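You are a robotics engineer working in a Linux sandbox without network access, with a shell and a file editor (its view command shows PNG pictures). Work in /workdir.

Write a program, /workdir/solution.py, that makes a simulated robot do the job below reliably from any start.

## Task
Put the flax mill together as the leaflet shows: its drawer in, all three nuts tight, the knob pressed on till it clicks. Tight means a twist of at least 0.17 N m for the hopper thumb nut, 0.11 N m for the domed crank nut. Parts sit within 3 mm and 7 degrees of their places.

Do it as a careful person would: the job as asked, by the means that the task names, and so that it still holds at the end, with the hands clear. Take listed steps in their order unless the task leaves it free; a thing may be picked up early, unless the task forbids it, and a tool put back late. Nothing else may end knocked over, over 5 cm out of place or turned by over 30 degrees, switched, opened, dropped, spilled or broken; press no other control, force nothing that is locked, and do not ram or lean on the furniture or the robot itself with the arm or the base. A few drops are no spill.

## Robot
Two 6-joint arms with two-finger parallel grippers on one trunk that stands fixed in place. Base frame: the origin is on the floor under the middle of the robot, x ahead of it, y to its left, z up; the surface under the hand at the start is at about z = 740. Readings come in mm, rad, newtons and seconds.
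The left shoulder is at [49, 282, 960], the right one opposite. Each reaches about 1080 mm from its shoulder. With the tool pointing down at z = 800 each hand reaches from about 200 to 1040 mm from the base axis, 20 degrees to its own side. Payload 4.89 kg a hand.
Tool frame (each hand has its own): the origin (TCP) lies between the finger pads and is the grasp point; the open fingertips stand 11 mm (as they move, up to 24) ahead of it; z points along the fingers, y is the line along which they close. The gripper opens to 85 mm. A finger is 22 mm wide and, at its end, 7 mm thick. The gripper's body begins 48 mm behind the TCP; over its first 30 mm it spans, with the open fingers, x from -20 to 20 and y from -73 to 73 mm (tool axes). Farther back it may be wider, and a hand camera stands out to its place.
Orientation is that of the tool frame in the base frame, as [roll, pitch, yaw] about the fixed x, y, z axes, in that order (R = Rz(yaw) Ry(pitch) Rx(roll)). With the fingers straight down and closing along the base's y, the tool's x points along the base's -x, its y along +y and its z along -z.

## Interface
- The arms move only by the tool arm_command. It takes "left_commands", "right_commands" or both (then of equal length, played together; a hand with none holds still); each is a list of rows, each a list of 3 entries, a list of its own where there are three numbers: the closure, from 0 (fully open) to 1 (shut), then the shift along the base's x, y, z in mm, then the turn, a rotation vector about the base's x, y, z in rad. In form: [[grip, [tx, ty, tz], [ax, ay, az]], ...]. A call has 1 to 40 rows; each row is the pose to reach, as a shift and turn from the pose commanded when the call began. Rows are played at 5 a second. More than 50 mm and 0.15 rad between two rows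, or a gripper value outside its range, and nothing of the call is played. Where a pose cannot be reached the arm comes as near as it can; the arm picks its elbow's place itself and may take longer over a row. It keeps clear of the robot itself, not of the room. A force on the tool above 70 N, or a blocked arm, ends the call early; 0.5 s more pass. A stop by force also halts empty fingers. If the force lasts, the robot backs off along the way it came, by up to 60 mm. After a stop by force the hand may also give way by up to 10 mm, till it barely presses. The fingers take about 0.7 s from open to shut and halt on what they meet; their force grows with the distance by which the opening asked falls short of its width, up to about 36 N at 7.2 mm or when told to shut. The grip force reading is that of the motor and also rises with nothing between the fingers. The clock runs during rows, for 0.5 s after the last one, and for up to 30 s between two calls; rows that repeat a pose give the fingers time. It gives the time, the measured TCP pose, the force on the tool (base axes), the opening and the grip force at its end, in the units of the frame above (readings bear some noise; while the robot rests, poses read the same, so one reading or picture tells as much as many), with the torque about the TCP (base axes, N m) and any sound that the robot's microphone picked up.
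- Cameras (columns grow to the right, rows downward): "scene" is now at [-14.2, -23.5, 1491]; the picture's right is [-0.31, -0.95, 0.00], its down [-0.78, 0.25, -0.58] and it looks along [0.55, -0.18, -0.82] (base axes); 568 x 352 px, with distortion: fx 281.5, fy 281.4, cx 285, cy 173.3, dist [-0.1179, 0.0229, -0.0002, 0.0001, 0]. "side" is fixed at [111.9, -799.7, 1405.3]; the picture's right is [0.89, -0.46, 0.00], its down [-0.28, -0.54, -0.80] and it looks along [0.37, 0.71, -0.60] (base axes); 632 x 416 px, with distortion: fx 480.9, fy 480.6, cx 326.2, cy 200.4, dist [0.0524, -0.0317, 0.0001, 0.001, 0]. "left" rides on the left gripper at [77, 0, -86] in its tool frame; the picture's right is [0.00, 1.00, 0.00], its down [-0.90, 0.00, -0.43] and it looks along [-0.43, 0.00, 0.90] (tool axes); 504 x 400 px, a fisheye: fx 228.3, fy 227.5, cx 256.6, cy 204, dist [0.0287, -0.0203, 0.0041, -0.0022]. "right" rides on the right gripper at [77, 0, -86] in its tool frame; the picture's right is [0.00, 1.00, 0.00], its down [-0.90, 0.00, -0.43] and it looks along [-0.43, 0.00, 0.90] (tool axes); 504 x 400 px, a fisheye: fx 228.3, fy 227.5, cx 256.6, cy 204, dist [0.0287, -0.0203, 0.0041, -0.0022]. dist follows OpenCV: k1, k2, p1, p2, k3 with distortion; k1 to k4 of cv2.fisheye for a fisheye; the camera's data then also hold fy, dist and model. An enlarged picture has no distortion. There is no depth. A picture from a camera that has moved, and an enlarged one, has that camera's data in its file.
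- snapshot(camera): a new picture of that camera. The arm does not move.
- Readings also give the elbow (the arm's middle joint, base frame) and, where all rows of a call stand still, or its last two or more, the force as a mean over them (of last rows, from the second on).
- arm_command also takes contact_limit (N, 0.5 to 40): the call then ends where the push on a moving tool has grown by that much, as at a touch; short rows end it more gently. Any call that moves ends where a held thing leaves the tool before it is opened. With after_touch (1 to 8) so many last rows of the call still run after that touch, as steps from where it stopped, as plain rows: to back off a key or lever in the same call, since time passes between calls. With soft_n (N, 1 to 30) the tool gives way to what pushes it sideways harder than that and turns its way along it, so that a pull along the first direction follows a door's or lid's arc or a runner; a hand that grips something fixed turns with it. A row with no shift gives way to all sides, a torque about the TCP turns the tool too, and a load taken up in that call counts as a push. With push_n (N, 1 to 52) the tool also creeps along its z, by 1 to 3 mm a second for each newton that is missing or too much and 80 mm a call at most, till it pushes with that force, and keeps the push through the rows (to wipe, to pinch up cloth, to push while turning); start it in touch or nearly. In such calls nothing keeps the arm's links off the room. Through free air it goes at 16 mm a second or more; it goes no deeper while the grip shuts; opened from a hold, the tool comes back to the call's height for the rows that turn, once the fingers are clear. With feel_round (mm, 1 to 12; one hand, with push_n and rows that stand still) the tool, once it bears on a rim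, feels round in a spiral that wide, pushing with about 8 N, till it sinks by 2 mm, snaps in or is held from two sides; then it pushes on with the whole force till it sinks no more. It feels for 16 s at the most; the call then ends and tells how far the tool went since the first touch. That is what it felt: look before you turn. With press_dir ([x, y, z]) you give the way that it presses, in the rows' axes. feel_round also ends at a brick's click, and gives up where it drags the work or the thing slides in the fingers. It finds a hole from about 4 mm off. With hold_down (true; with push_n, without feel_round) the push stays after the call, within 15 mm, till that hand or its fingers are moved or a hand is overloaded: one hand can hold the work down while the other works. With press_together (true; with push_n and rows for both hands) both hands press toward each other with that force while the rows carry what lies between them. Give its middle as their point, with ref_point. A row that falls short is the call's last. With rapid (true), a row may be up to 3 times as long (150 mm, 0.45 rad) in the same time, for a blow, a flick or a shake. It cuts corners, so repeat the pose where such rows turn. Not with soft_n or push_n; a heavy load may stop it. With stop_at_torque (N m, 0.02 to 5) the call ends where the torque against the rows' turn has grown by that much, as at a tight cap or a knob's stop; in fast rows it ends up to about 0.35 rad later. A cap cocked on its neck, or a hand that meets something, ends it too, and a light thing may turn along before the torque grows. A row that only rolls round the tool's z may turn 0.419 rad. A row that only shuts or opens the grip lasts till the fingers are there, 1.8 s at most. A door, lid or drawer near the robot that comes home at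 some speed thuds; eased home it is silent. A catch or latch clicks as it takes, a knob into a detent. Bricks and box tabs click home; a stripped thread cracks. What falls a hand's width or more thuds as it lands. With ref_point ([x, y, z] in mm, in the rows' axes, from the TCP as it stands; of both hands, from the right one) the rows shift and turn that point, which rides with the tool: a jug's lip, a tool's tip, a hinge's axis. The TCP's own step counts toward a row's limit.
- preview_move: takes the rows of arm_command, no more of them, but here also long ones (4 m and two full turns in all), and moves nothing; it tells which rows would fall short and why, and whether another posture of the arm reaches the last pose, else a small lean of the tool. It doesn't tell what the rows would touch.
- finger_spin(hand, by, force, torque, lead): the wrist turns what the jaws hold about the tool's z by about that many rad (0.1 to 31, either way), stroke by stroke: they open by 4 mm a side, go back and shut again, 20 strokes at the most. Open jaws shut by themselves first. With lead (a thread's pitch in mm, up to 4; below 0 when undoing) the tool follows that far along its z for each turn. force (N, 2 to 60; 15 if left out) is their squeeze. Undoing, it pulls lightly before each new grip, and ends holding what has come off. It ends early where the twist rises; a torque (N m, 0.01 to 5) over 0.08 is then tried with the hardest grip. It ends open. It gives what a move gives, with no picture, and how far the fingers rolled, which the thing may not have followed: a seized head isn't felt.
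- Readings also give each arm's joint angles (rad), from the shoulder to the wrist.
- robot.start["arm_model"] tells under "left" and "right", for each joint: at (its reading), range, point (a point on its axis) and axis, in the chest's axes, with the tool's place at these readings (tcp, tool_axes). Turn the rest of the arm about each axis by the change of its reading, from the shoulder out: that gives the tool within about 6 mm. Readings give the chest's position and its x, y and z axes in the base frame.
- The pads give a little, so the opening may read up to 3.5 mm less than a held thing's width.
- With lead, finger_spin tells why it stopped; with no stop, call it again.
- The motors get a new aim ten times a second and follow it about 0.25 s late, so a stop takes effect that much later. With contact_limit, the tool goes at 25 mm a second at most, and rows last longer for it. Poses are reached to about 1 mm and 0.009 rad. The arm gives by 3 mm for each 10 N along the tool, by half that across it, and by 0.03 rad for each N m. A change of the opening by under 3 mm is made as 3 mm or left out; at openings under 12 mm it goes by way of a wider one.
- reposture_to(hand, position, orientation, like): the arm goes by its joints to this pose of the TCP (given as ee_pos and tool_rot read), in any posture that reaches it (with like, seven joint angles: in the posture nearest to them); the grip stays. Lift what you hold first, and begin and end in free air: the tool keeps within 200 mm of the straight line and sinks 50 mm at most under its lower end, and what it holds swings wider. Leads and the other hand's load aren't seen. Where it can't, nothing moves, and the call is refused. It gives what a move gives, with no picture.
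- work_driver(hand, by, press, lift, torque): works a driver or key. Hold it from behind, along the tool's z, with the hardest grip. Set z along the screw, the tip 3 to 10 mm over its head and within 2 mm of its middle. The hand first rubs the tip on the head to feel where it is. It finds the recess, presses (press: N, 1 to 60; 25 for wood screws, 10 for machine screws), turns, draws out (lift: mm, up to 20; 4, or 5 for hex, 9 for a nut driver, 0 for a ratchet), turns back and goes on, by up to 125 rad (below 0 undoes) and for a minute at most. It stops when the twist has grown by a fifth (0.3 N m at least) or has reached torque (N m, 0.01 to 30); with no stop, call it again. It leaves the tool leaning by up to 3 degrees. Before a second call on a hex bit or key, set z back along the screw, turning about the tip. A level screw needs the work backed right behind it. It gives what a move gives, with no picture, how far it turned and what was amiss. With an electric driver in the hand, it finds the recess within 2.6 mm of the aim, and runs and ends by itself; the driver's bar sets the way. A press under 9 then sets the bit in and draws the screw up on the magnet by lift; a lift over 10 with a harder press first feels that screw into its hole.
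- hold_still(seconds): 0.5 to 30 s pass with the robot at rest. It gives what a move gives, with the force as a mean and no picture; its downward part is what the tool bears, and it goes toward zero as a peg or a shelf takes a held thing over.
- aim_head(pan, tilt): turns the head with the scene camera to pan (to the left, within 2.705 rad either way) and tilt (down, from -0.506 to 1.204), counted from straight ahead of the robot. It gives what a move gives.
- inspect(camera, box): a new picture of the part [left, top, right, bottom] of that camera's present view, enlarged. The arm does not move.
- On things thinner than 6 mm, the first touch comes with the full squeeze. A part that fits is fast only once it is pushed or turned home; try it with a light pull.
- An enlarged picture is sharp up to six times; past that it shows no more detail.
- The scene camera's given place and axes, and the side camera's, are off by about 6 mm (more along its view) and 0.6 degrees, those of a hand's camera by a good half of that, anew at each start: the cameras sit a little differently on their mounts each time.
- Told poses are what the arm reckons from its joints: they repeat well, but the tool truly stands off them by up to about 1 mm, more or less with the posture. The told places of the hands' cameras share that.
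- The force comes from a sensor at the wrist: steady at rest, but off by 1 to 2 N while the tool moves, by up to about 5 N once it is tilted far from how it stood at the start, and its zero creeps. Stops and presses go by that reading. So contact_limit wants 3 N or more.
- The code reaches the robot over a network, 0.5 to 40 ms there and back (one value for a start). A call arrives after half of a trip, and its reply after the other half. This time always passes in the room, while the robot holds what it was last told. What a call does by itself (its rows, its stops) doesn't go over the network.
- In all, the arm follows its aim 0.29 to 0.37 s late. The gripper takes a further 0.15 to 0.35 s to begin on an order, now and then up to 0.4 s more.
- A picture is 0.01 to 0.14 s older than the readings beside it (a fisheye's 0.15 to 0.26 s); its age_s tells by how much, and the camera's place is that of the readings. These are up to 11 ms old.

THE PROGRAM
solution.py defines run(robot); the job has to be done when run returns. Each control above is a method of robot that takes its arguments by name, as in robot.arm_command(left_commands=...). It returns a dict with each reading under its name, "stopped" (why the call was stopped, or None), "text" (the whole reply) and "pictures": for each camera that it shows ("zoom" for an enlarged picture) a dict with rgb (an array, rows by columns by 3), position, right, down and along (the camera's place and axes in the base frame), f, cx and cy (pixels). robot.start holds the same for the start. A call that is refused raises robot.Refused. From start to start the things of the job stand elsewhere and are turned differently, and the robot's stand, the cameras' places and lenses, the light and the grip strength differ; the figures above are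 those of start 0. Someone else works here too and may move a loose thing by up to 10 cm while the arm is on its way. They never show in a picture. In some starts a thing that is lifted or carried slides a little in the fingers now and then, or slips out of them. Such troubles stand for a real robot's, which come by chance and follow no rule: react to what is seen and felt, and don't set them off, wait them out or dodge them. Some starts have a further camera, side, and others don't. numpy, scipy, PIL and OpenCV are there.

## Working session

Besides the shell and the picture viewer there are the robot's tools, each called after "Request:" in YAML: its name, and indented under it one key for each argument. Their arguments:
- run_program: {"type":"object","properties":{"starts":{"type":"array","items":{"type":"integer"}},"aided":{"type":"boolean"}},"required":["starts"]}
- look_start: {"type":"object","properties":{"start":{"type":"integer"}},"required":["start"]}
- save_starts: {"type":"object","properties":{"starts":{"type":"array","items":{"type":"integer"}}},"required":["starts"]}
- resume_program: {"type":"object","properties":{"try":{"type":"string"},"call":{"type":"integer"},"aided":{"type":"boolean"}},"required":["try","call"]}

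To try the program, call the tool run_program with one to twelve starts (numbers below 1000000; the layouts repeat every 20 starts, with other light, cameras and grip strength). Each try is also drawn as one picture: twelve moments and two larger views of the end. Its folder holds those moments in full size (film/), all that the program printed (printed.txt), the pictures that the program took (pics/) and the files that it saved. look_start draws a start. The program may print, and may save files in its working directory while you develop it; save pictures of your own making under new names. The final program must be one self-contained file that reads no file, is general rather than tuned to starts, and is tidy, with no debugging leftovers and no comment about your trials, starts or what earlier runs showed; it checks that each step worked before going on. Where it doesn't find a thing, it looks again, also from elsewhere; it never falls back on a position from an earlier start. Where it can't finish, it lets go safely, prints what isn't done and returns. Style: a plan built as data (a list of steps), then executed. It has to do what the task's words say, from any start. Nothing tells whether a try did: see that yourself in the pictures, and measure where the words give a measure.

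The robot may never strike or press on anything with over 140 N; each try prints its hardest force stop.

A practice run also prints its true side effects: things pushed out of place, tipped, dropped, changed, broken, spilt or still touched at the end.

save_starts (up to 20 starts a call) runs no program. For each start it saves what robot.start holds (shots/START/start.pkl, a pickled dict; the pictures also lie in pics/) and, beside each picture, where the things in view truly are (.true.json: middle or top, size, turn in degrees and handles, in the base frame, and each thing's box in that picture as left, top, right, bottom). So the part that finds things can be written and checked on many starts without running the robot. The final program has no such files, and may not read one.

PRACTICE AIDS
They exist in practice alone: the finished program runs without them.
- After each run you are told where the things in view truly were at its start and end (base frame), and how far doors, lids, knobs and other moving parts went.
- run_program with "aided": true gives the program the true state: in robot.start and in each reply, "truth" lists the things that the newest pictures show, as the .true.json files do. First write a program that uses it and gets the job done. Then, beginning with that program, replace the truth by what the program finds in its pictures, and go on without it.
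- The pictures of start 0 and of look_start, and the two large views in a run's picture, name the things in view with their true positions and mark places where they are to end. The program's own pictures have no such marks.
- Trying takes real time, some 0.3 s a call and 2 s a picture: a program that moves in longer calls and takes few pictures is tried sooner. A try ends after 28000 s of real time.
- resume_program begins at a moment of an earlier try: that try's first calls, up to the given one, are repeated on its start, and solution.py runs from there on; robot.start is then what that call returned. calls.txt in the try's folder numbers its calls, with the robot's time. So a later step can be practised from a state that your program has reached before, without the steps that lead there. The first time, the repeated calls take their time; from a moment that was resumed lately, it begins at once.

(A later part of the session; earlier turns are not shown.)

View /workdir/pics/m1.png

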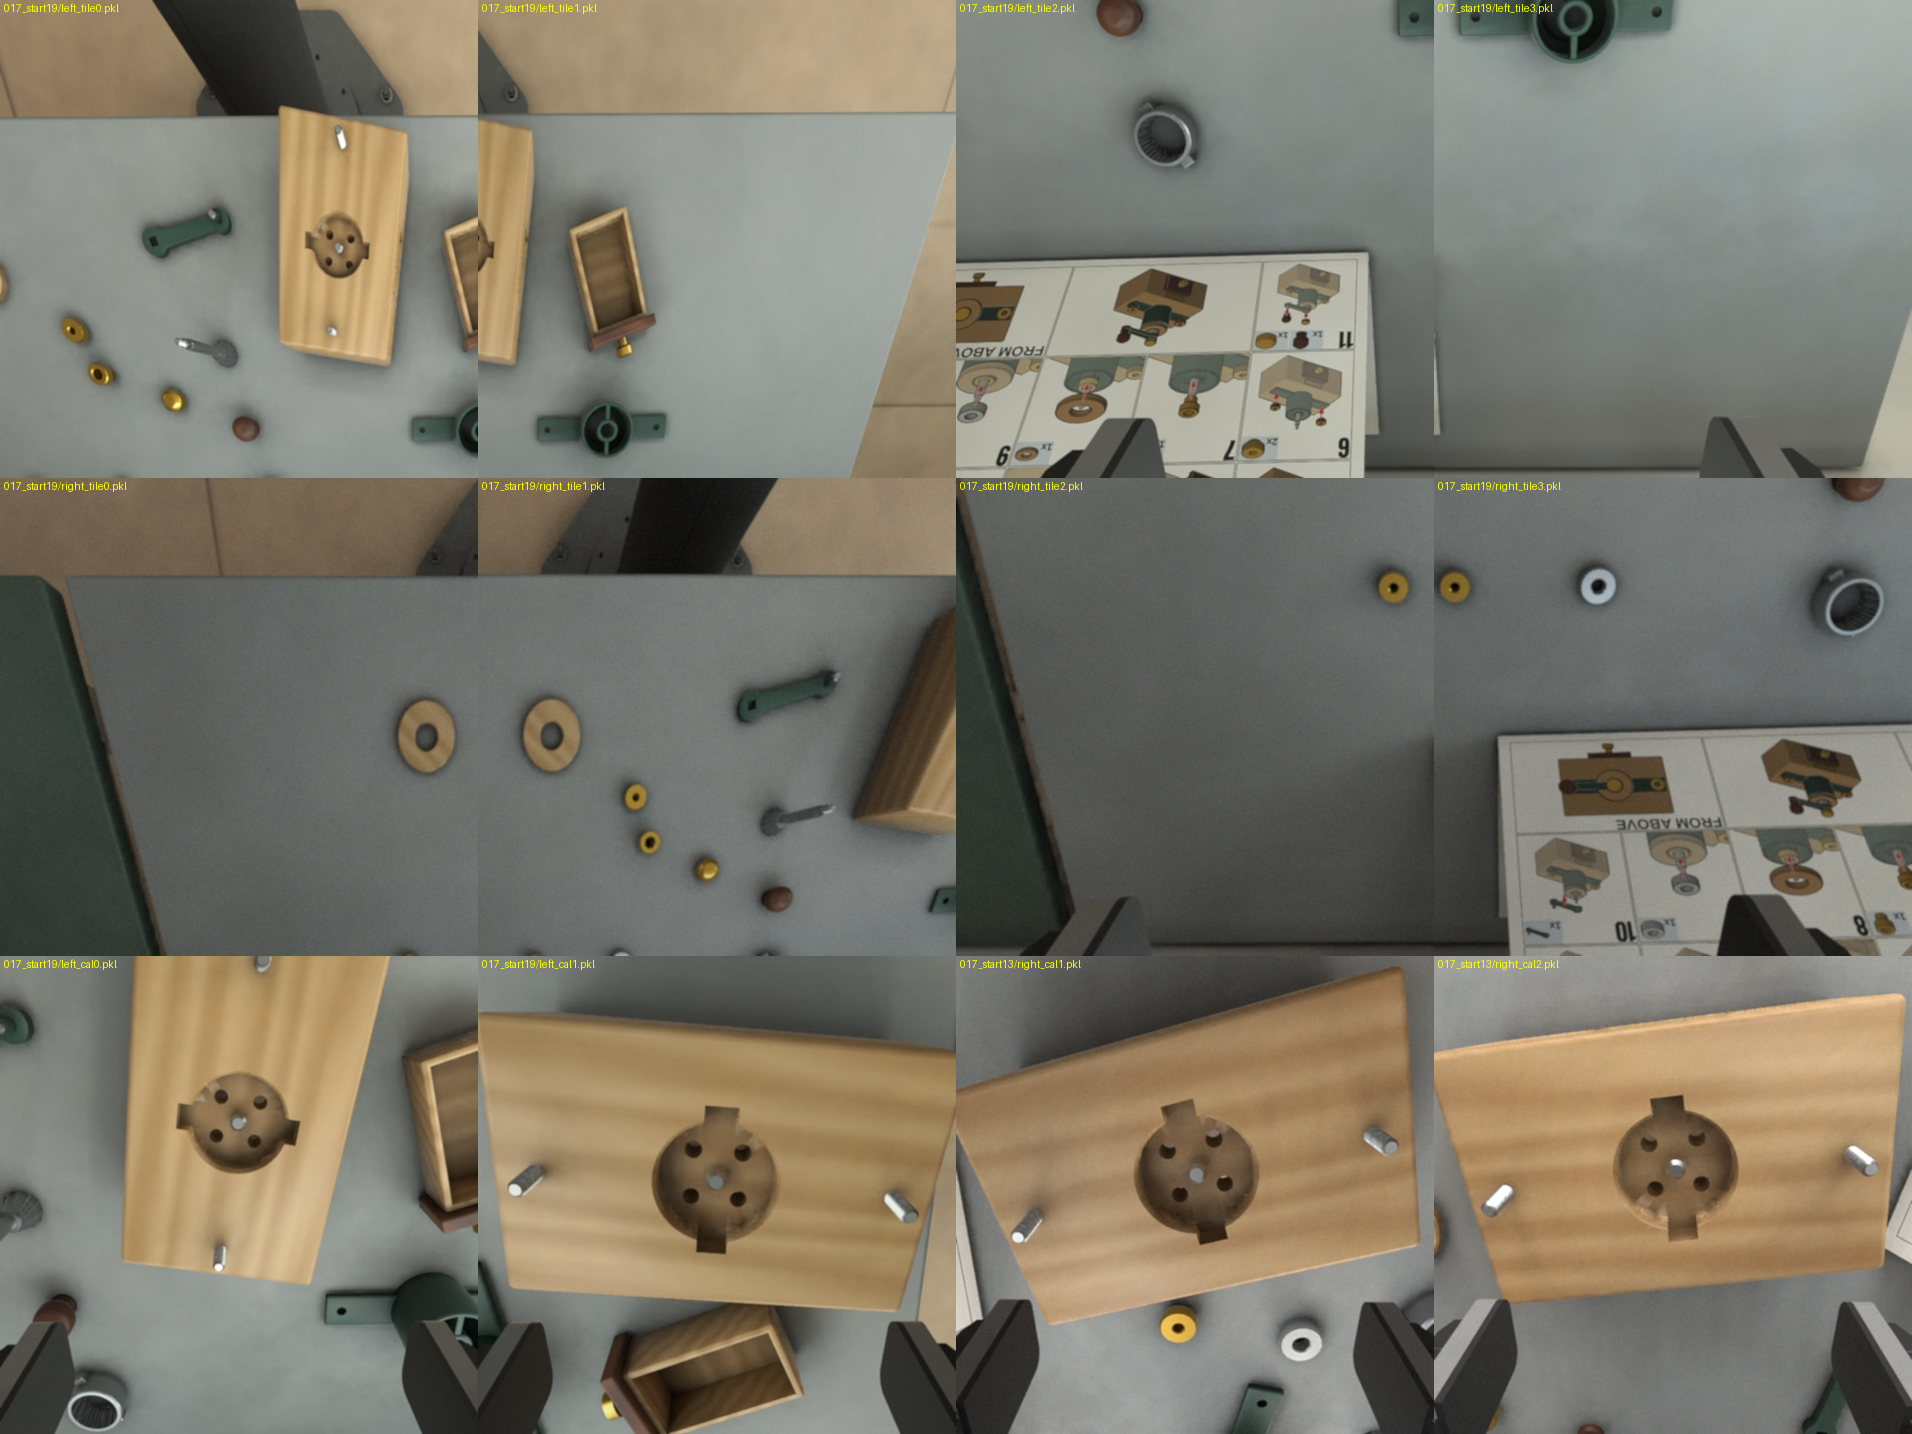

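```bash
cd /workdir && ls && ls dev runs && wc -l dev/*.py && cat dev/b2.py && cat dev/shapes.py
```

```text
dev
pics
runs
shots
solution.py
start0
tools_show.py
dev:
b2.py
base.py
e1.py
e10.py
e11.py
e12.py
e13.py
e14.py
e15.py
e2.py
e3.py
e4.py
e5.py
e6.py
e7.py
e8.py
e9.py
layouts.py
m1.py
m2.py
m3.py
m4.py
m5.py
m6.pkl
m6.py
m7.py
m8.pkl
m8.py
m9.py
meas.py
mont.py
pm.py
shapes.py
sheet.py

runs:
002_start1
003_start1
004_start3
005_start3
006_start3
007_start3
008_start3
009_start3
010_start3
011_start3
012_start3
013_start3
014_start3
015_start3
016_start3
017_start0
017_start10
017_start13
017_start17
017_start19
017_start7
   67 dev/b2.py
   47 dev/base.py
   24 dev/e1.py
   17 dev/e10.py
   20 dev/e11.py
   24 dev/e12.py
   23 dev/e13.py
   20 dev/e14.py
   17 dev/e15.py
   51 dev/e2.py
   31 dev/e3.py
   20 dev/e4.py
   18 dev/e5.py
   13 dev/e6.py
   19 dev/e7.py
   11 dev/e8.py
   19 dev/e9.py
   28 dev/layouts.py
   15 dev/m1.py
   31 dev/m2.py
   17 dev/m3.py
   22 dev/m4.py
   13 dev/m5.py
   20 dev/m6.py
   20 dev/m7.py
   34 dev/m8.py
   16 dev/m9.py
  103 dev/meas.py
   11 dev/mont.py
   48 dev/pm.py
  144 dev/shapes.py
   11 dev/sheet.py
  974 total
import numpy as np, cv2, json, time, pickle
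from scipy.spatial.transform import Rotation
from PIL import Image
np.set_printoptions(precision=2,suppress=True,linewidth=170)
inv=np.linalg.inv
def pose(xyz=(0,0,0),yaw=0.0,rot=None):
    out=np.eye(4); c,s=np.cos(yaw),np.sin(yaw)
    out[:3,:3]=[[c,-s,0],[s,c,0],[0,0,1]] if rot is None else rot
    out[:3,3]=xyz; return out
def turn(x=0.,y=0.,z=0.): return pose(rot=Rotation.from_rotvec([x,y,z]).as_matrix())
def apply(F,P): return np.asarray(P,float)@F[:3,:3].T+F[:3,3]
DOWN=turn(y=np.pi)
def down(p,yaw): return pose(p,yaw)@DOWN
def wrap(a,per=2*np.pi): return (a+per/2)%per-per/2
def tip(w): return 24.4-57.15+np.sqrt(57.15**2-(w/2-5.5)**2)
def lift(F,dz): return pose([0,0,dz])@F
NOM=pose([76.7,0,-86.7],rot=Rotation.from_euler('xyz',[-0.445,0,np.pi/2]).as_matrix())
TRUTH={}
def note(r):
    t=r.get('truth') or []
    if isinstance(t,dict): t=t.get('things',t)
    for k in set(x['name'] for x in t): TRUTH[k]=[x for x in t if x['name']==k]
def tpose(name,i=0):
    t=TRUTH[name][i]; return pose(t['centre'][:2]+[t['foot_top_z'][0]],np.radians(t['yaw']))
def yaw_of(F): return np.arctan2(-F[0,1],F[1,1])
def extra(r): return [l for l in r['text'].split('\n') if not l.startswith(('left_','right_','chest','head','clock','left j','right j','truth'))]
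class Hand:
    def __init__(s,robot,side):
        s.r=robot; s.side=side; s.take(robot.start); s.aim=s.tool.copy(); s.grip=float(np.clip(1-s.open/85,0,1)); s.n=0
        if robot.start[side+'_grasp_force']>20: s.grip=1.0
    def take(s,r):
        s.last=r; g=lambda k:np.array(r[s.side+'_'+k],float)
        s.tool=pose(g('ee_pos'),rot=Rotation.from_euler('xyz',g('tool_rot')).as_matrix())
        s.q=g('joint angles'); s.open=float(g('opening')); s.F=g('ft_force'); s.T=g('torque'); s.G=float(g('grasp_force'))
    def show(s,tag): print('%-12s t=%.1f'%(tag,s.last['clock']),s.tool[:3,3],'yaw %.1f'%np.degrees(yaw_of(s.tool)),'tilt',(s.tool[:2,2]*57.3),'open',s.open,'G',s.G,'F',s.F,'T',s.T,extra(s.last))
    def move(s,*poses,w=None,grip=None,step=48,rstep=0.145,hold=0,tag=None,**kw):
        g=(s.grip if grip is None else grip) if w is None else float(np.clip(1-w/85,0,1))
        rows=[]; a=s.aim
        for b in poses or [s.aim]:
            d=b[:3,3]-a[:3,3]; v=Rotation.from_matrix(b[:3,:3]@a[:3,:3].T).as_rotvec()
            n=max(1,int(np.ceil(max(np.linalg.norm(d)/step,np.linalg.norm(v)/rstep))))
            for i in range(1,n+1):
                R=Rotation.from_rotvec(v*i/n).as_matrix()@a[:3,:3]
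                rows.append([g,list(a[:3,3]+d*i/n-s.aim[:3,3]),list(Rotation.from_matrix(R@s.aim[:3,:3].T).as_rotvec())])
            a=b
        rows+=[rows[-1]]*hold
        r=s.r.arm_command(**{s.side+'_commands':rows},**kw); s.take(r); s.grip=g
        free=not r['stopped'] and not set(kw)-{'contact_limit','stop_at_torque'} and np.linalg.norm(s.tool[:3,3]-a[:3,3])<6
        s.aim=a.copy() if free else s.tool.copy()
        if tag: s.show(tag)
        return r
    def yaw_near(s,yaw,per,p):
        y0=yaw_of(s.tool); return y0+wrap(yaw-y0,per) if per<6 else yaw
    def over(s,F,z=960,**kw):
        a=s.aim.copy(); a[2,3]=max(a[2,3],z); b=F.copy(); b[2,3]=max(z,F[2,3])
        m=down((a[:3,3]+b[:3,3])/2,(yaw_of(a)+yaw_of(b))/2)
        s.move(a,m,**kw); return s.move(b,F,**kw)
    def settle(s,F,**kw):
        s.aim=s.aim.copy(); e=s.aim[:3,3]-s.tool[:3,3]; G=F.copy(); G[:2,3]+=e[:2]
        r=s.move(G,**kw); return r
    def zoom(s,name,half=80,c=(256.6,240)):
        r=s.r.inspect(camera=s.side,box=[int(c[0]-half),int(c[1]-half),int(c[0]+half),int(c[1]+half)]); z=r['pictures']['zoom']; note(r)
        Image.fromarray(z['rgb']).save(name+'.png'); pickle.dump({'pic':z,'p':s.tool[:3,3],'R':s.tool[:3,:3],'open':s.open,'truth':r.get('truth')},open(name+'.pkl','wb'))
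        return z
def tell(*names):
    for n in names:
        for t in TRUTH.get(n,[]): print('     truth',n,t['centre'],t['yaw'],'tilt',t['tilt'],t['foot_top_z'],{k:v for k,v in t.items() if k not in('name','centre','yaw','tilt','foot_top_z','size','box')})
import numpy as np
import cv2
from scipy.spatial.transform import Rotation


def pose(xyz=(0, 0, 0), yaw=0.0, rot=None):
    """A 4 x 4 pose from a place and either a turn about z or a rotation matrix."""
    out = np.eye(4)
    c, s = np.cos(yaw), np.sin(yaw)
    out[:3, :3] = [[c, -s, 0], [s, c, 0], [0, 0, 1]] if rot is None else rot
    out[:3, 3] = xyz
    return out


def turn(x=0.0, y=0.0, z=0.0):
    return pose(rot=Rotation.from_rotvec([x, y, z]).as_matrix())


def apply(frame, points):
    return np.asarray(points, float) @ frame[:3, :3].T + frame[:3, 3]


def unit(v):
    return v / (np.linalg.norm(v, axis=-1, keepdims=True) + 1e-12)


inv = np.linalg.inv


class Lathe:
    """A solid of revolution, given by its (radius, height) corners from the bottom up.

    A corner with a third entry is rounded: it shows only where it is the outline."""

    def __init__(self, colour, corners, frame=np.eye(4), hollow=False):
        self.colour, self.frame, self.back, self.hollow = colour, frame, inv(frame), hollow
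        self.r, self.z = np.array([c[:2] for c in corners], float).T
        self.sharp = [len(c) == 2 for c in corners]

    def contains(self, points):
        p = apply(self.back, points)
        return np.hypot(p[..., 0], p[..., 1]) <= np.interp(p[..., 2], self.z, self.r, -1, -1)

    def edges(self):
        """Rows of point, tangent and the normals of the two faces that meet there."""
        dr, dz = np.diff(np.r_[0, self.r, 0]), np.diff(np.r_[self.z[0], self.z, self.z[-1]])
        rows, sharp = [], []
        for k, (r, z) in enumerate(zip(self.r, self.z)):
            a = np.linspace(0, 2 * np.pi, 4 * int(4.5 + r * 0.7), endpoint=False) + 0.03
            c, s, o = np.cos(a), np.sin(a), np.ones(len(a))
            faces = [np.c_[dz[j] * c, dz[j] * s, -dr[j] * o] for j in (k, k + 1)]
            rows.append(np.stack([np.c_[r * c, r * s, z * o], np.c_[-s, c, 0 * o]] + faces, 1))
            sharp += [self.sharp[k]] * len(a)
        return np.vstack(rows), np.array(sharp)

    def outline(self, eye):
        """Rows of point and tangent where the sides turn away from an eye."""
        e = apply(self.back, eye)
        rho, phi = max(np.hypot(e[0], e[1]), 1e-6), np.arctan2(e[1], e[0])
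        rows = [np.zeros((0, 2, 3))]
        for r0, z0, r1, z1 in zip(self.r, self.z, self.r[1:], self.z[1:]):
            dr, dz = r1 - r0, z1 - z0
            c = (dz * r0 - dr * (z0 - e[2])) / (max(dz, 1e-6) * rho)
            if abs(c) < 1 and dz > 1.45 and not self.hollow:
                n = int(np.hypot(dr, dz) / 1.47) + 1
                t = (np.arange(n)[:, None] + 0.5) / n
                for a in (phi + np.arccos(c), phi - np.arccos(c)):
                    step = np.array([dr * np.cos(a), dr * np.sin(a), dz])
                    foot = np.array([r0 * np.cos(a), r0 * np.sin(a), z0])
                    rows.append(np.stack([foot + t * step, 0 * t + unit(step)], 1))
        return np.vstack(rows)


class Block:
    """A box, given by its spans along x, y and z."""

    def __init__(self, colour, x, y, z, frame=np.eye(4), hollow=False):
        self.colour, self.frame, self.back, self.hollow = colour, frame, inv(frame), hollow
        self.low, self.high = np.array([x, y, z], float).T

    def contains(self, points):
        p = apply(self.back, points)
        return np.all((p >= self.low) & (p <= self.high), axis=-1)

    def edges(self):
        rows, size, axis = [], self.high - self.low, np.eye(3)
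        for k in range(3):
            n = int(np.sqrt(size[k] * 5.1)) + 1
            for a, b in ((0, 0), (0, 1), (1, 0), (1, 1)):
                t = np.outer((np.arange(n) + 1.0) / (n + 1), axis[k]) + a * axis[k - 1] + b * axis[k - 2]
                others = axis[k], axis[k - 1] * (a - 0.5), axis[k - 2] * (b - 0.5)
                rows.append(np.stack([self.low + t * size] + [0 * t + v for v in others], 1))
        rows = np.vstack(rows)
        return rows, np.ones(len(rows), bool)

    def outline(self, eye):
        return np.zeros((0, 2, 3))


def carried(frame, rows):
    """Rows of a point and some directions, moved by a pose."""
    rows = rows @ frame[:3, :3].T
    rows[:, 0] += frame[:3, 3]
    return rows


class Shape:
    """Solids added to, or hollowed out of, each other in the order given."""

    def __init__(self, *solids):
        self.solids = solids
        edges = [s.edges() for s in solids]
        rows = np.vstack([carried(s.frame, e[0]) for s, e in zip(solids, edges)])
        sharp = np.concatenate([e[1] for e in edges])
        u = unit(np.cross(rows[:, 1], [0.31, 0.47, 0.83]))
        a = np.arange(16)[:, None, None] * np.pi / 8
        around = self.contains(rows[:, 0] + 0.15 * (np.cos(a) * u + np.sin(a) * np.cross(rows[:, 1], u))).sum(0)
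        real = (around > 0) & (around < 16) & (~sharp | (np.abs(around - 8) > 1))
        self.allrows, self.real, self.allsharp = rows, real, sharp
        self.rows, self.sharp = rows[real], sharp[real]

    def contains(self, points):
        inside = np.zeros(points.shape[:-1], bool)
        for s in self.solids:
            inside = inside & ~s.contains(points) if s.hollow else inside | s.contains(points)
        return inside

    def edges(self, eye):
        """Rows of point and tangent of the edges that would show to an eye, hidden or not."""
        facing = np.einsum('nk,nfk->nf', eye - self.rows[:, 0], self.rows[:, 2:]) > 0
        shown = self.sharp | (facing[:, 0] != facing[:, 1])
        return np.vstack([self.rows[shown, :2]] + [carried(s.frame, s.outline(eye)) for s in self.solids])


RAY = np.r_[0.9, 1.6, np.arange(2.5, 12, 1.5), np.arange(12, 40, 2.5), np.arange(40, 130, 4.0)]


def visible(points, eye, things):
    """Which of the points an eye sees past the (shape, pose) pairs."""
    probes = points[:, None] + (0.03 * unit(eye - points)[:, None] * 0 + RAY[:, None] * unit(eye - points)[:, None])
    seen = np.ones(len(points), bool)
    for shape, frame in things:
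        seen[seen] = ~shape.contains(apply(inv(frame), probes[seen])).any(1)
    return seen
```

```bash
cd /workdir && cat dev/meas.py && cat dev/pm.py && cat dev/layouts.py && cat dev/e15.py && nproc && free -g && python3 -c "import numpy, scipy, cv2; print(numpy.__version__, scipy.__version__, cv2.__version__)"
```

```text
import sys; sys.path.insert(0,'/workdir/dev')
from shapes import *
import pickle,json
from scipy import ndimage
from layouts import layout
np.set_printoptions(precision=3,suppress=True,linewidth=160)
NOM=pose([76.7,0,-86.7],rot=Rotation.from_euler('xyz',[-0.445,0,np.pi/2]).as_matrix())
def load(run,name):
    d=pickle.load(open(f'/workdir/runs/{run}/{name}.pkl','rb')); z=d['pic']
    R=Rotation.from_matrix(np.stack([z['right'],z['down'],z['along']],1)).as_matrix()
    d['cam']=pose(z['position'],rot=R); d['name']=name
    if 'p' in d: d['tool']=pose(d['p'],rot=d['R'])
    d['img']=cv2.GaussianBlur(np.log(z['rgb'].astype(np.float32)+15),(0,0),1.0)
    return d
def proj(d,cam,P):
    q=apply(inv(cam),P); z=d['pic']
    return q[:,:2]/q[:,2:]*z['f']+[z['cx'],z['cy']]
def delta(v): return pose(v[:3],rot=Rotation.from_rotvec(np.array(v[3:])/100).as_matrix())
def search(d,uv,n,rng):
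    t=np.arange(-rng-1,rng+1.01,0.5)
    xy=(uv[:,None]+t[None,:,None]*n[:,None]).astype(np.float32)
    pr=cv2.remap(d['img'],xy[...,0],xy[...,1],cv2.INTER_CUBIC,borderMode=cv2.BORDER_REPLICATE)
    g=np.linalg.norm(pr[:,2:]-pr[:,:-2],axis=2); t=t[1:-1]
    pk=(g[:,1:-1]>g[:,:-2])&(g[:,1:-1]>=g[:,2:])
    s=g[:,1:-1]/(g[:,1:-1]+0.04)*pk*np.exp(-0.5*(t[1:-1]/(rng*0.6))**2)
    j=s.argmax(1)+1; i=np.arange(len(uv))
    a,b,c=g[i,j-1],g[i,j],g[i,j+1]
    off=t[j]+0.25*(a-c)/np.minimum(a-2*b+c,-1e-9)
    w=(s.max(1)>0)*np.clip((b-0.008)/(b+0.04),0,1)
    h,wd=d['img'].shape[:2]
    w*=(uv[:,0]>rng)&(uv[:,0]<wd-rng)&(uv[:,1]>rng)&(uv[:,1]<h-rng)
    return np.clip(off,-rng-1,rng+1),w
def bundle(views,build,x0,prior,rngs,verbose=True):
    """build(x)-> list of (shape,pose,cam) per view"""
    x=np.array(x0,float); prior=np.array(prior,float); x0=x.copy()
    for rng in rngs:
        B=build(x); data=[]
        for d,(sh,F,cam) in zip(views,B):
            P,T,vis=alledges(sh,F,cam)
            vis[vis]=visible(P[vis],cam[:3,3],[(sh,F)])
            uv=proj(d,cam,P); t=proj(d,cam,P+0.1*T)-uv; t/=np.linalg.norm(t,axis=1,keepdims=True)+1e-12
            n=np.c_[-t[:,1],t[:,0]]
            sc=np.linalg.norm(P.mean(0)-cam[:3,3])/d['pic']['f']
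            off,w=search(d,uv,n,max(2,np.ceil(rng/sc))); w=w*vis
            data.append((uv,n,off,w,sc))
        J=[]
        for k in range(len(x)):
            col=[]
            for eps in (1e-3,-1e-3,None):
                if eps is None: col=[np.zeros(len(u[0])) for u in data]; print('no derivative',k); break
                y=x.copy(); y[k]+=eps; col=[]
                try:
                    for d,(sh,F,cam),(uv,n,off,w,sc) in zip(views,build(y),data):
                        P,T,_=alledges(sh,F,cam)
                        col.append(((proj(d,cam,P)-uv)*n).sum(1)/eps)
                    if max(np.abs(c).max() for c in col)<500: break
                except ValueError: pass
            J.append(np.concatenate(col))
        J=np.array(J).T; off=np.concatenate([u[2] for u in data]); w=np.concatenate([u[3] for u in data]); sc=np.concatenate([u[2]*0+u[4] for u in data])
        dx=np.zeros(len(x))
        for it in range(6):
            r=off-J@dx; s=np.maximum(rng*0.3/sc,0.5); ww=w/(1+(r/s)**2)**2/np.maximum(s,1)
            A=J.T@(J*ww[:,None])+np.diag(1/prior**2); dx=np.linalg.solve(A,J.T@(ww*off)+(x0-x)/prior**2)
        x+=dx
    if verbose:
        k=0
        for d,u in zip(views,data):
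            n=len(u[2]); rr=r[k:k+n]; ww_=ww[k:k+n]; k+=n
            print(d['name'],'rms px %.2f'%np.sqrt((ww_*rr**2).sum()/max(ww_.sum(),1e-9)),'inl %.0f'%ww_.sum(), 'mm/px %.3f'%u[4])
    return x,np.sqrt(np.diag(np.linalg.inv(A)))
def overlay(views,B,out,cols=3,S=1.3):
    ims=[]
    for d,(sh,F,cam) in zip(views,B):
        im=cv2.resize((255*(d['pic']['rgb'][...,::-1]/255.)**0.7).astype(np.uint8),None,fx=S,fy=S,interpolation=cv2.INTER_CUBIC)
        P,T,v=alledges(sh,F,cam); v&=visible(P,cam[:3,3],[(sh,F)])
        for u in proj(d,cam,P[v]): cv2.circle(im,tuple(int(k) for k in np.round(((u+0.5)*S-0.5)*16)),14,(0,0,255),-1,cv2.LINE_AA,4)
        ims.append(im)
    while len(ims)%cols: ims.append(ims[0]*0)
    cv2.imwrite(out,np.vstack([np.hstack(ims[i:i+cols]) for i in range(0,len(ims),cols)]))

def alledges(sh,F,cam):
    eye=apply(inv(F),cam[:3,3]); rows=sh.allrows
    facing=np.einsum('nk,nfk->nf',eye-rows[:,0],rows[:,2:])>0
    m=sh.real&(sh.allsharp|(facing[:,0]!=facing[:,1]))
    R=carried(F,np.vstack([rows[:,:2]]+[carried(s.frame,s.outline(eye)) for s in sh.solids]))
    return R[:,0],R[:,1],np.r_[m,np.ones(len(R)-len(m),bool)]
def responses(d,blur):
    im=cv2.GaussianBlur(d['img'],(0,0),blur)
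    gx,gy=cv2.Sobel(im,-1,1,0)/8,cv2.Sobel(im,-1,0,1)/8
    xx,xy,yy=(gx*gx).sum(2),(gx*gy).sum(2),(gy*gy).sum(2)
    a=np.arange(12)*np.pi/12
    g=np.sqrt(np.maximum([xx*np.cos(t)**2+2*xy*np.cos(t)*np.sin(t)+yy*np.sin(t)**2 for t in a],0)).astype(np.float32)
    top=cv2.dilate(np.sqrt(xx+yy),np.ones((5,5)))+0.02
    return np.maximum(g-np.roll(g,6,0),0)/top
def coarse(d,sh,F,cam,reach):
    P,T,vis=alledges(sh,F,cam); vis&=visible(P,cam[:3,3],[(sh,F)]); P,T=P[vis],T[vis]
    uv=proj(d,cam,P); t=proj(d,cam,P+0.1*T)-uv; o=np.round(np.arctan2(t[:,0],-t[:,1])*12/np.pi).astype(int)%12
    sc=np.linalg.norm(P.mean(0)-cam[:3,3])/d['pic']['f']; w=int(reach/sc)
    R=np.pad(responses(d,1.0),((0,0),(w,w),(w,w))); S=np.zeros((2*w+1,2*w+1))
    for (u,v),k in zip(np.round(uv).astype(int),o):
        if 0<=u<504 and 0<=v<504: S+=R[k,v:v+2*w+1,u:u+2*w+1]
    j,i=np.unravel_index(S.argmax(),S.shape)
    return -(i-w)*sc,-(j-w)*sc,S.max()/len(uv)
from meas import *
from functools import lru_cache
class D(dict): __getattr__=dict.__getitem__
def body(p):
    H=p.H
    S=[Block('wood',(-82,82),(-p.Y,p.Y),(0,H)),
       Lathe('wood',[(p.pr,H-p.dep,0),(p.pr,H-p.pc,0),(p.pr+p.pc,H),(p.pr+p.pc,H+1,0)],hollow=True),
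       Block('wood',(-p.nw,p.nw),(-p.nl,p.nl),(H-p.dep,H),hollow=True),
       Block('wood',(-p.sw,p.sw),(-p.Y,40),(p.s0,p.s1),hollow=True),
       Lathe('steel',[(p.pinr,H-p.dep-1,0),(p.pinr,p.pinh-1.4,0),(p.pint,p.pinh)])]
    for k in(-1,1):
        S.append(Lathe('steel',[(p.sr,H-1,0),(p.sr,p.top-1,0),(p.st,p.top)],pose([k*p.sx,0,0])))
        for m in(-1,1): S.append(Lathe('wood',[(p.hr,H-p.dep-8,0),(p.hr,H-p.dep)],pose([k*p.ho,m*p.ho,0]),hollow=True))
    sh=Shape(*S)
    P=sh.allrows[:,0]; outer=((abs(P[:,0])>82-.01)*1+(abs(P[:,1])>p.Y-.01)+(P[:,2]>H-.01)+(P[:,2]<.01))>=2
    sh.real&=~outer
    return sh
def bore(r,c,h,low=-1): return Lathe('x',[(r,low,0),(r,h-c),(r+c,h),(r+c,h+1,0)],hollow=True)
def cover(p): return Shape(Lathe('wood',[(p.R,0.5,0),(p.R,p.h-p.c),(p.R-p.c,p.h)]),bore(p.r,p.ci,p.h))
def ring(p): return Shape(Lathe('s',[(p.R,0.5,0),(p.R,p.h-p.c),(p.R-p.c,p.h)]),Block('s',(-p.w,p.w),(-p.l,p.l),(p.z0,p.lh)),Lathe('s',[(p.rb,-.01,0),(p.r,p.h),(p.r,p.h+1,0)],hollow=True))
def bush(p): return Shape(Lathe('b',[(p.rs,0.5,0),(p.rs,p.z1,0),(p.R,p.z1+.01),(p.R,p.h-p.c),(p.R-p.c,p.h)]),bore(p.r,p.ci,p.h))
def collar(p): return Shape(Lathe('b',[(p.R,0.8,0),(p.R,p.h-1,0),(p.rt,p.h)]),bore(p.r,p.ci,p.h))
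def nut(p): return Shape(Lathe('b',[(p.rs,0.5,0),(p.rs,p.z1,0),(p.R,p.z1+.01),(p.R,p.h-1,0),(p.rt,p.h)]),bore(p.r,p.ci,p.h))
def dome(p): return Shape(Lathe('b',[(p.rb,0.3,0),(p.rb,p.z0,0),(p.R,p.z0+.3,0),(p.R,p.z1,0),(p.r2,p.z2,0),(p.r3,p.h,0)]))
def knob(p): return Shape(Lathe('b',[(p.r0,p.z0,0),(p.r0,p.z1,0),(p.rn,p.z2,0),(p.r3,p.z3,0),(p.R,p.z4,0),(p.R,p.z5,0),(p.r6,p.z6,0),(p.rt,p.h,0)]))
def crank(p): return Shape(Lathe('g',[(p.R,0.3,0),(p.R,p.h)]),Lathe('g',[(p.r,0.3,0),(p.r,p.h)],pose([p.L,0,0])),
    Block('g',(0,p.L),(-p.w0,0),(0.3,p.h),frame=turn(z=p.a)),Block('g',(0,p.L),(0,p.w0),(0.3,p.h),frame=turn(z=-p.a)),
    Block('g',(-p.s,p.s),(-p.s,p.s),(0,p.h),hollow=True),Lathe('s',[(p.pr,p.h-1,0),(p.pr,p.top-1,0),(p.pt,p.top)],pose([p.L,0,0])))
def spindle(p): return Shape(Lathe('s',[(p.R,0.3,0),(p.R,2,0),(p.rc,p.zc),(p.r,p.zc+.01,0),(p.r,p.z1,0)]),Block('s',(-p.s,p.s),(-p.s,p.s),(p.z1-3,p.z2)),Lathe('s',[(p.tr,p.z2-1,0),(p.tr,p.h-1,0),(p.tt,p.h)]))
def hopper(p): return Shape(Lathe('g',[(p.R,0.3,0),(p.R,p.h-p.c),(p.R-p.c,p.h)]),Block('g',(-p.L,p.L),(-p.w,p.w),(0.3,p.t)),Lathe('g',[(p.r,-1,0),(p.r,p.h),(p.r,p.h+1,0)],hollow=True),
    Block('g',(-p.sw,p.sw),(-26,26),(p.h-8,p.sh)),Lathe('g',[(p.hr,p.h-12,0),(p.hr,p.hh-.7),(p.hr-.7,p.hh)]),bore(p.br,p.bc,p.hh,20),*[Lathe('g',[(p.wr,-1,0),(p.wr,p.t)],pose([k*p.sx,0,0]),True) for k in(-1,1)])
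def drawer(p): return Shape(Block('w',(-p.w,p.w),(0,p.L),(0.3,p.h)),Block('w',(-p.wi,p.wi),(p.y0,p.y1),(p.f,p.h),hollow=True),Block('r',(-p.W,p.W),(-p.t,0),(0.3,p.H)),
    Lathe('b',[(p.kr,p.t-1,0),(p.kr,p.k0,0),(p.kR,p.k0+.01),(p.kR,p.k1),(p.kt,p.k2)],pose([0,0,p.kz])@turn(x=np.pi/2)))
PM={'mill body':(body,dict(H=78,sx=66,pr=21.5,pc=1.7,nw=6,nl=28,dep=12,pinh=75.3,sw=28.8,s0=10,s1=47.6,hr=3.3,ho=9.3,top=98.5,Y=52,pinr=3.9,pint=2.6,sr=2.9,st=2.0),['body_'+i for i in 'abcdefg']),
'hopper cover':(cover,dict(R=28,c=1.1,r=11.2,ci=1.2,h=9),['cal%d'%i for i in range(8)]),
'burr ring':(ring,dict(R=21,h=22,c=.8,w=5,l=27.3,z0=.5,lh=11,rb=15,r=17.7),['burr_ring_'+i for i in 'ab']),
'flanged bush':(bush,dict(rs=6.8,z1=10,R=10.5,h=21,c=1,r=5.3,ci=.8),['flanged_bush_'+i for i in 'ab']),
'spacer collar':(collar,dict(R=13,h=11,rt=12.4,r=5.3,ci=1),['spacer_collar_'+i for i in 'abc']),
'hopper thumb nut':(nut,dict(rs=7,z1=4.5,R=10.8,h=14,rt=10.3,r=3.1,ci=.9),['hopper_thumb_nut_'+i for i in 'abc']),
'domed crank nut':(dome,dict(rb=8,z0=2,R=11.7,z1=12.5,r2=8,z2=16.5,r3=3,h=18),['domed_crank_nut_'+i for i in 'ab']),
'crank knob':(knob,dict(r0=9.5,z0=.8,z1=4,rn=7.5,z2=8,r3=10.5,z3=13,R=13.8,z4=18,z5=26,r6=10.5,z6=30.5,rt=5.5,h=32.6),['crank_knob_'+i for i in 'abc']),
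'mill crank':(crank,dict(R=10.2,h=8.5,r=8.7,L=72,w0=7,a=0.02,s=3.7,pr=3.2,top=25,pt=2.3),['mill_crank_'+i for i in 'ab']),
'burr spindle':(spindle,dict(R=13.3,rc=7,zc=21,r=5,z1=84,s=3.5,z2=92.5,tr=2.9,tt=2,h=104),['spin_'+i for i in 'abcd']),
'mill hopper':(hopper,dict(R=28,h=52,c=.8,L=78,w=12,t=5,r=25.2,sw=2,sh=51,hr=11,hh=52,br=7.3,bc=.8,wr=3.5,sx=66),['hop_'+i for i in 'abcd']),
'meal drawer':(drawer,dict(w=27.3,L=90,h=35,wi=23,y0=5,y1=85,f=4,W=33,t=10,H=42,kr=4.5,k0=18,kR=8.5,k1=26,kt=6,k2=29,kz=21),['drw_'+i for i in 'abcd'])}
OFF={'mill crank':(-35.3,0),'meal drawer':(0,-30)}
def truepose(t):
    F=pose(t['centre'][:2]+[740],np.radians(t['yaw']))@pose(list(OFF.get(t['name'],(0,0)))+[0]); return list(F[:3,3])+[t['yaw']]
import json,glob,pickle,sys
import numpy as np, cv2
def layout(s):
    th={}
    for f in sorted(glob.glob(f'/workdir/shots/{s}/pics/*.true.json')):
        for t in json.load(open(f))['things']:
            th[(t['name'],tuple(t['centre']))]=t
    return [th[k] for k in sorted(th)]
if __name__=='__main__':
    sizes={}
    im=np.full((4*400,5*400,3),255,np.uint8)
    for s in range(20):
        L=layout(s); sub=np.full((400,400,3),255,np.uint8)
        f=lambda p:(int(200-p[1]*0.38),int(395-(p[0]-100)*0.42*0.905))
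        for t in L:
            sizes.setdefault(t['name'],set()).add((tuple(t['size']),tuple(t['foot_top_z'])))
            a=np.radians(t['yaw']); R=np.array([[np.cos(a),-np.sin(a)],[np.sin(a),np.cos(a)]])
            c=np.array(t['centre'][:2]); h=np.array(t['size'][:2])/2
            P=[c+R@(h*np.array(k)) for k in[(1,1),(1,-1),(-1,-1),(-1,1)]]
            cv2.polylines(sub,[np.array([f(p) for p in P])],True,(0,0,0))
            cv2.putText(sub,t['name'].split()[-1][:4],f(c),0,0.35,(200,0,0))
            if t['name']=='mill body':
                P=[c+R@np.array(k) for k in[(34,-52),(34,-180),(-34,-180),(-34,-52)]]
                cv2.polylines(sub,[np.array([f(p) for p in P])],True,(0,0,255))
        cv2.putText(sub,str(s)+' n=%d'%len(L),(5,20),0,0.6,(0,0,0)); cv2.rectangle(sub,(0,0),(399,399),(128,128,128))
        im[(s//5)*400:(s//5+1)*400,(s%5)*400:(s%5+1)*400]=sub
    cv2.imwrite('/workdir/pics/layouts.png',im)
    for k,v in sizes.items(): print(k,v)
def shot(H,name,box):
    r=H.r.inspect(camera=H.side,box=[int(b) for b in box]); z=r['pictures']['zoom']; note(r)
    pickle.dump({'pic':z,'p':H.tool[:3,3],'R':H.tool[:3,:3],'open':H.open,'side':H.side,'truth':r.get('truth')},open(name+'.pkl','wb'))
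def run(robot):
    note(robot.start); L,R=Hand(robot,'left'),Hand(robot,'right')
    for H,y in ((L,250),(R,-230)):
        H.move(down([570,y,1190],0),hold=1,tag='survey')
    for H in (L,R):
        H.take(R.last)
        shot(H,H.side+'_wide',[106,0,406,280])
        for i,(u,v) in enumerate(((126,0),(246,0),(126,120),(246,120))): shot(H,H.side+'_tile%d'%i,[u,v,u+140,v+140])
    B=tpose('mill body')
    for H,O in ((L,R),(R,L)):
        O.move(down([420,420 if O is L else -420,1100],0))
        for i,(y,h,dx) in enumerate(((0,215,30),(1.5,160,20),(-1.5,160,20))):
            H.move(down([B[0,3],B[1,3],740+h],y)@pose([-dx,0,0]),hold=1); shot(H,H.side+'_cal%d'%i,[256-100,190-100,256+100,190+100])
        H.move(down([B[0,3],B[1,3],1050],0))
2
               total        used        free      shared  buff/cache   available
Mem:               3           0           3           0           0           3
Swap:              0           0           0
2.3.5 1.16.1 4.12.0
```

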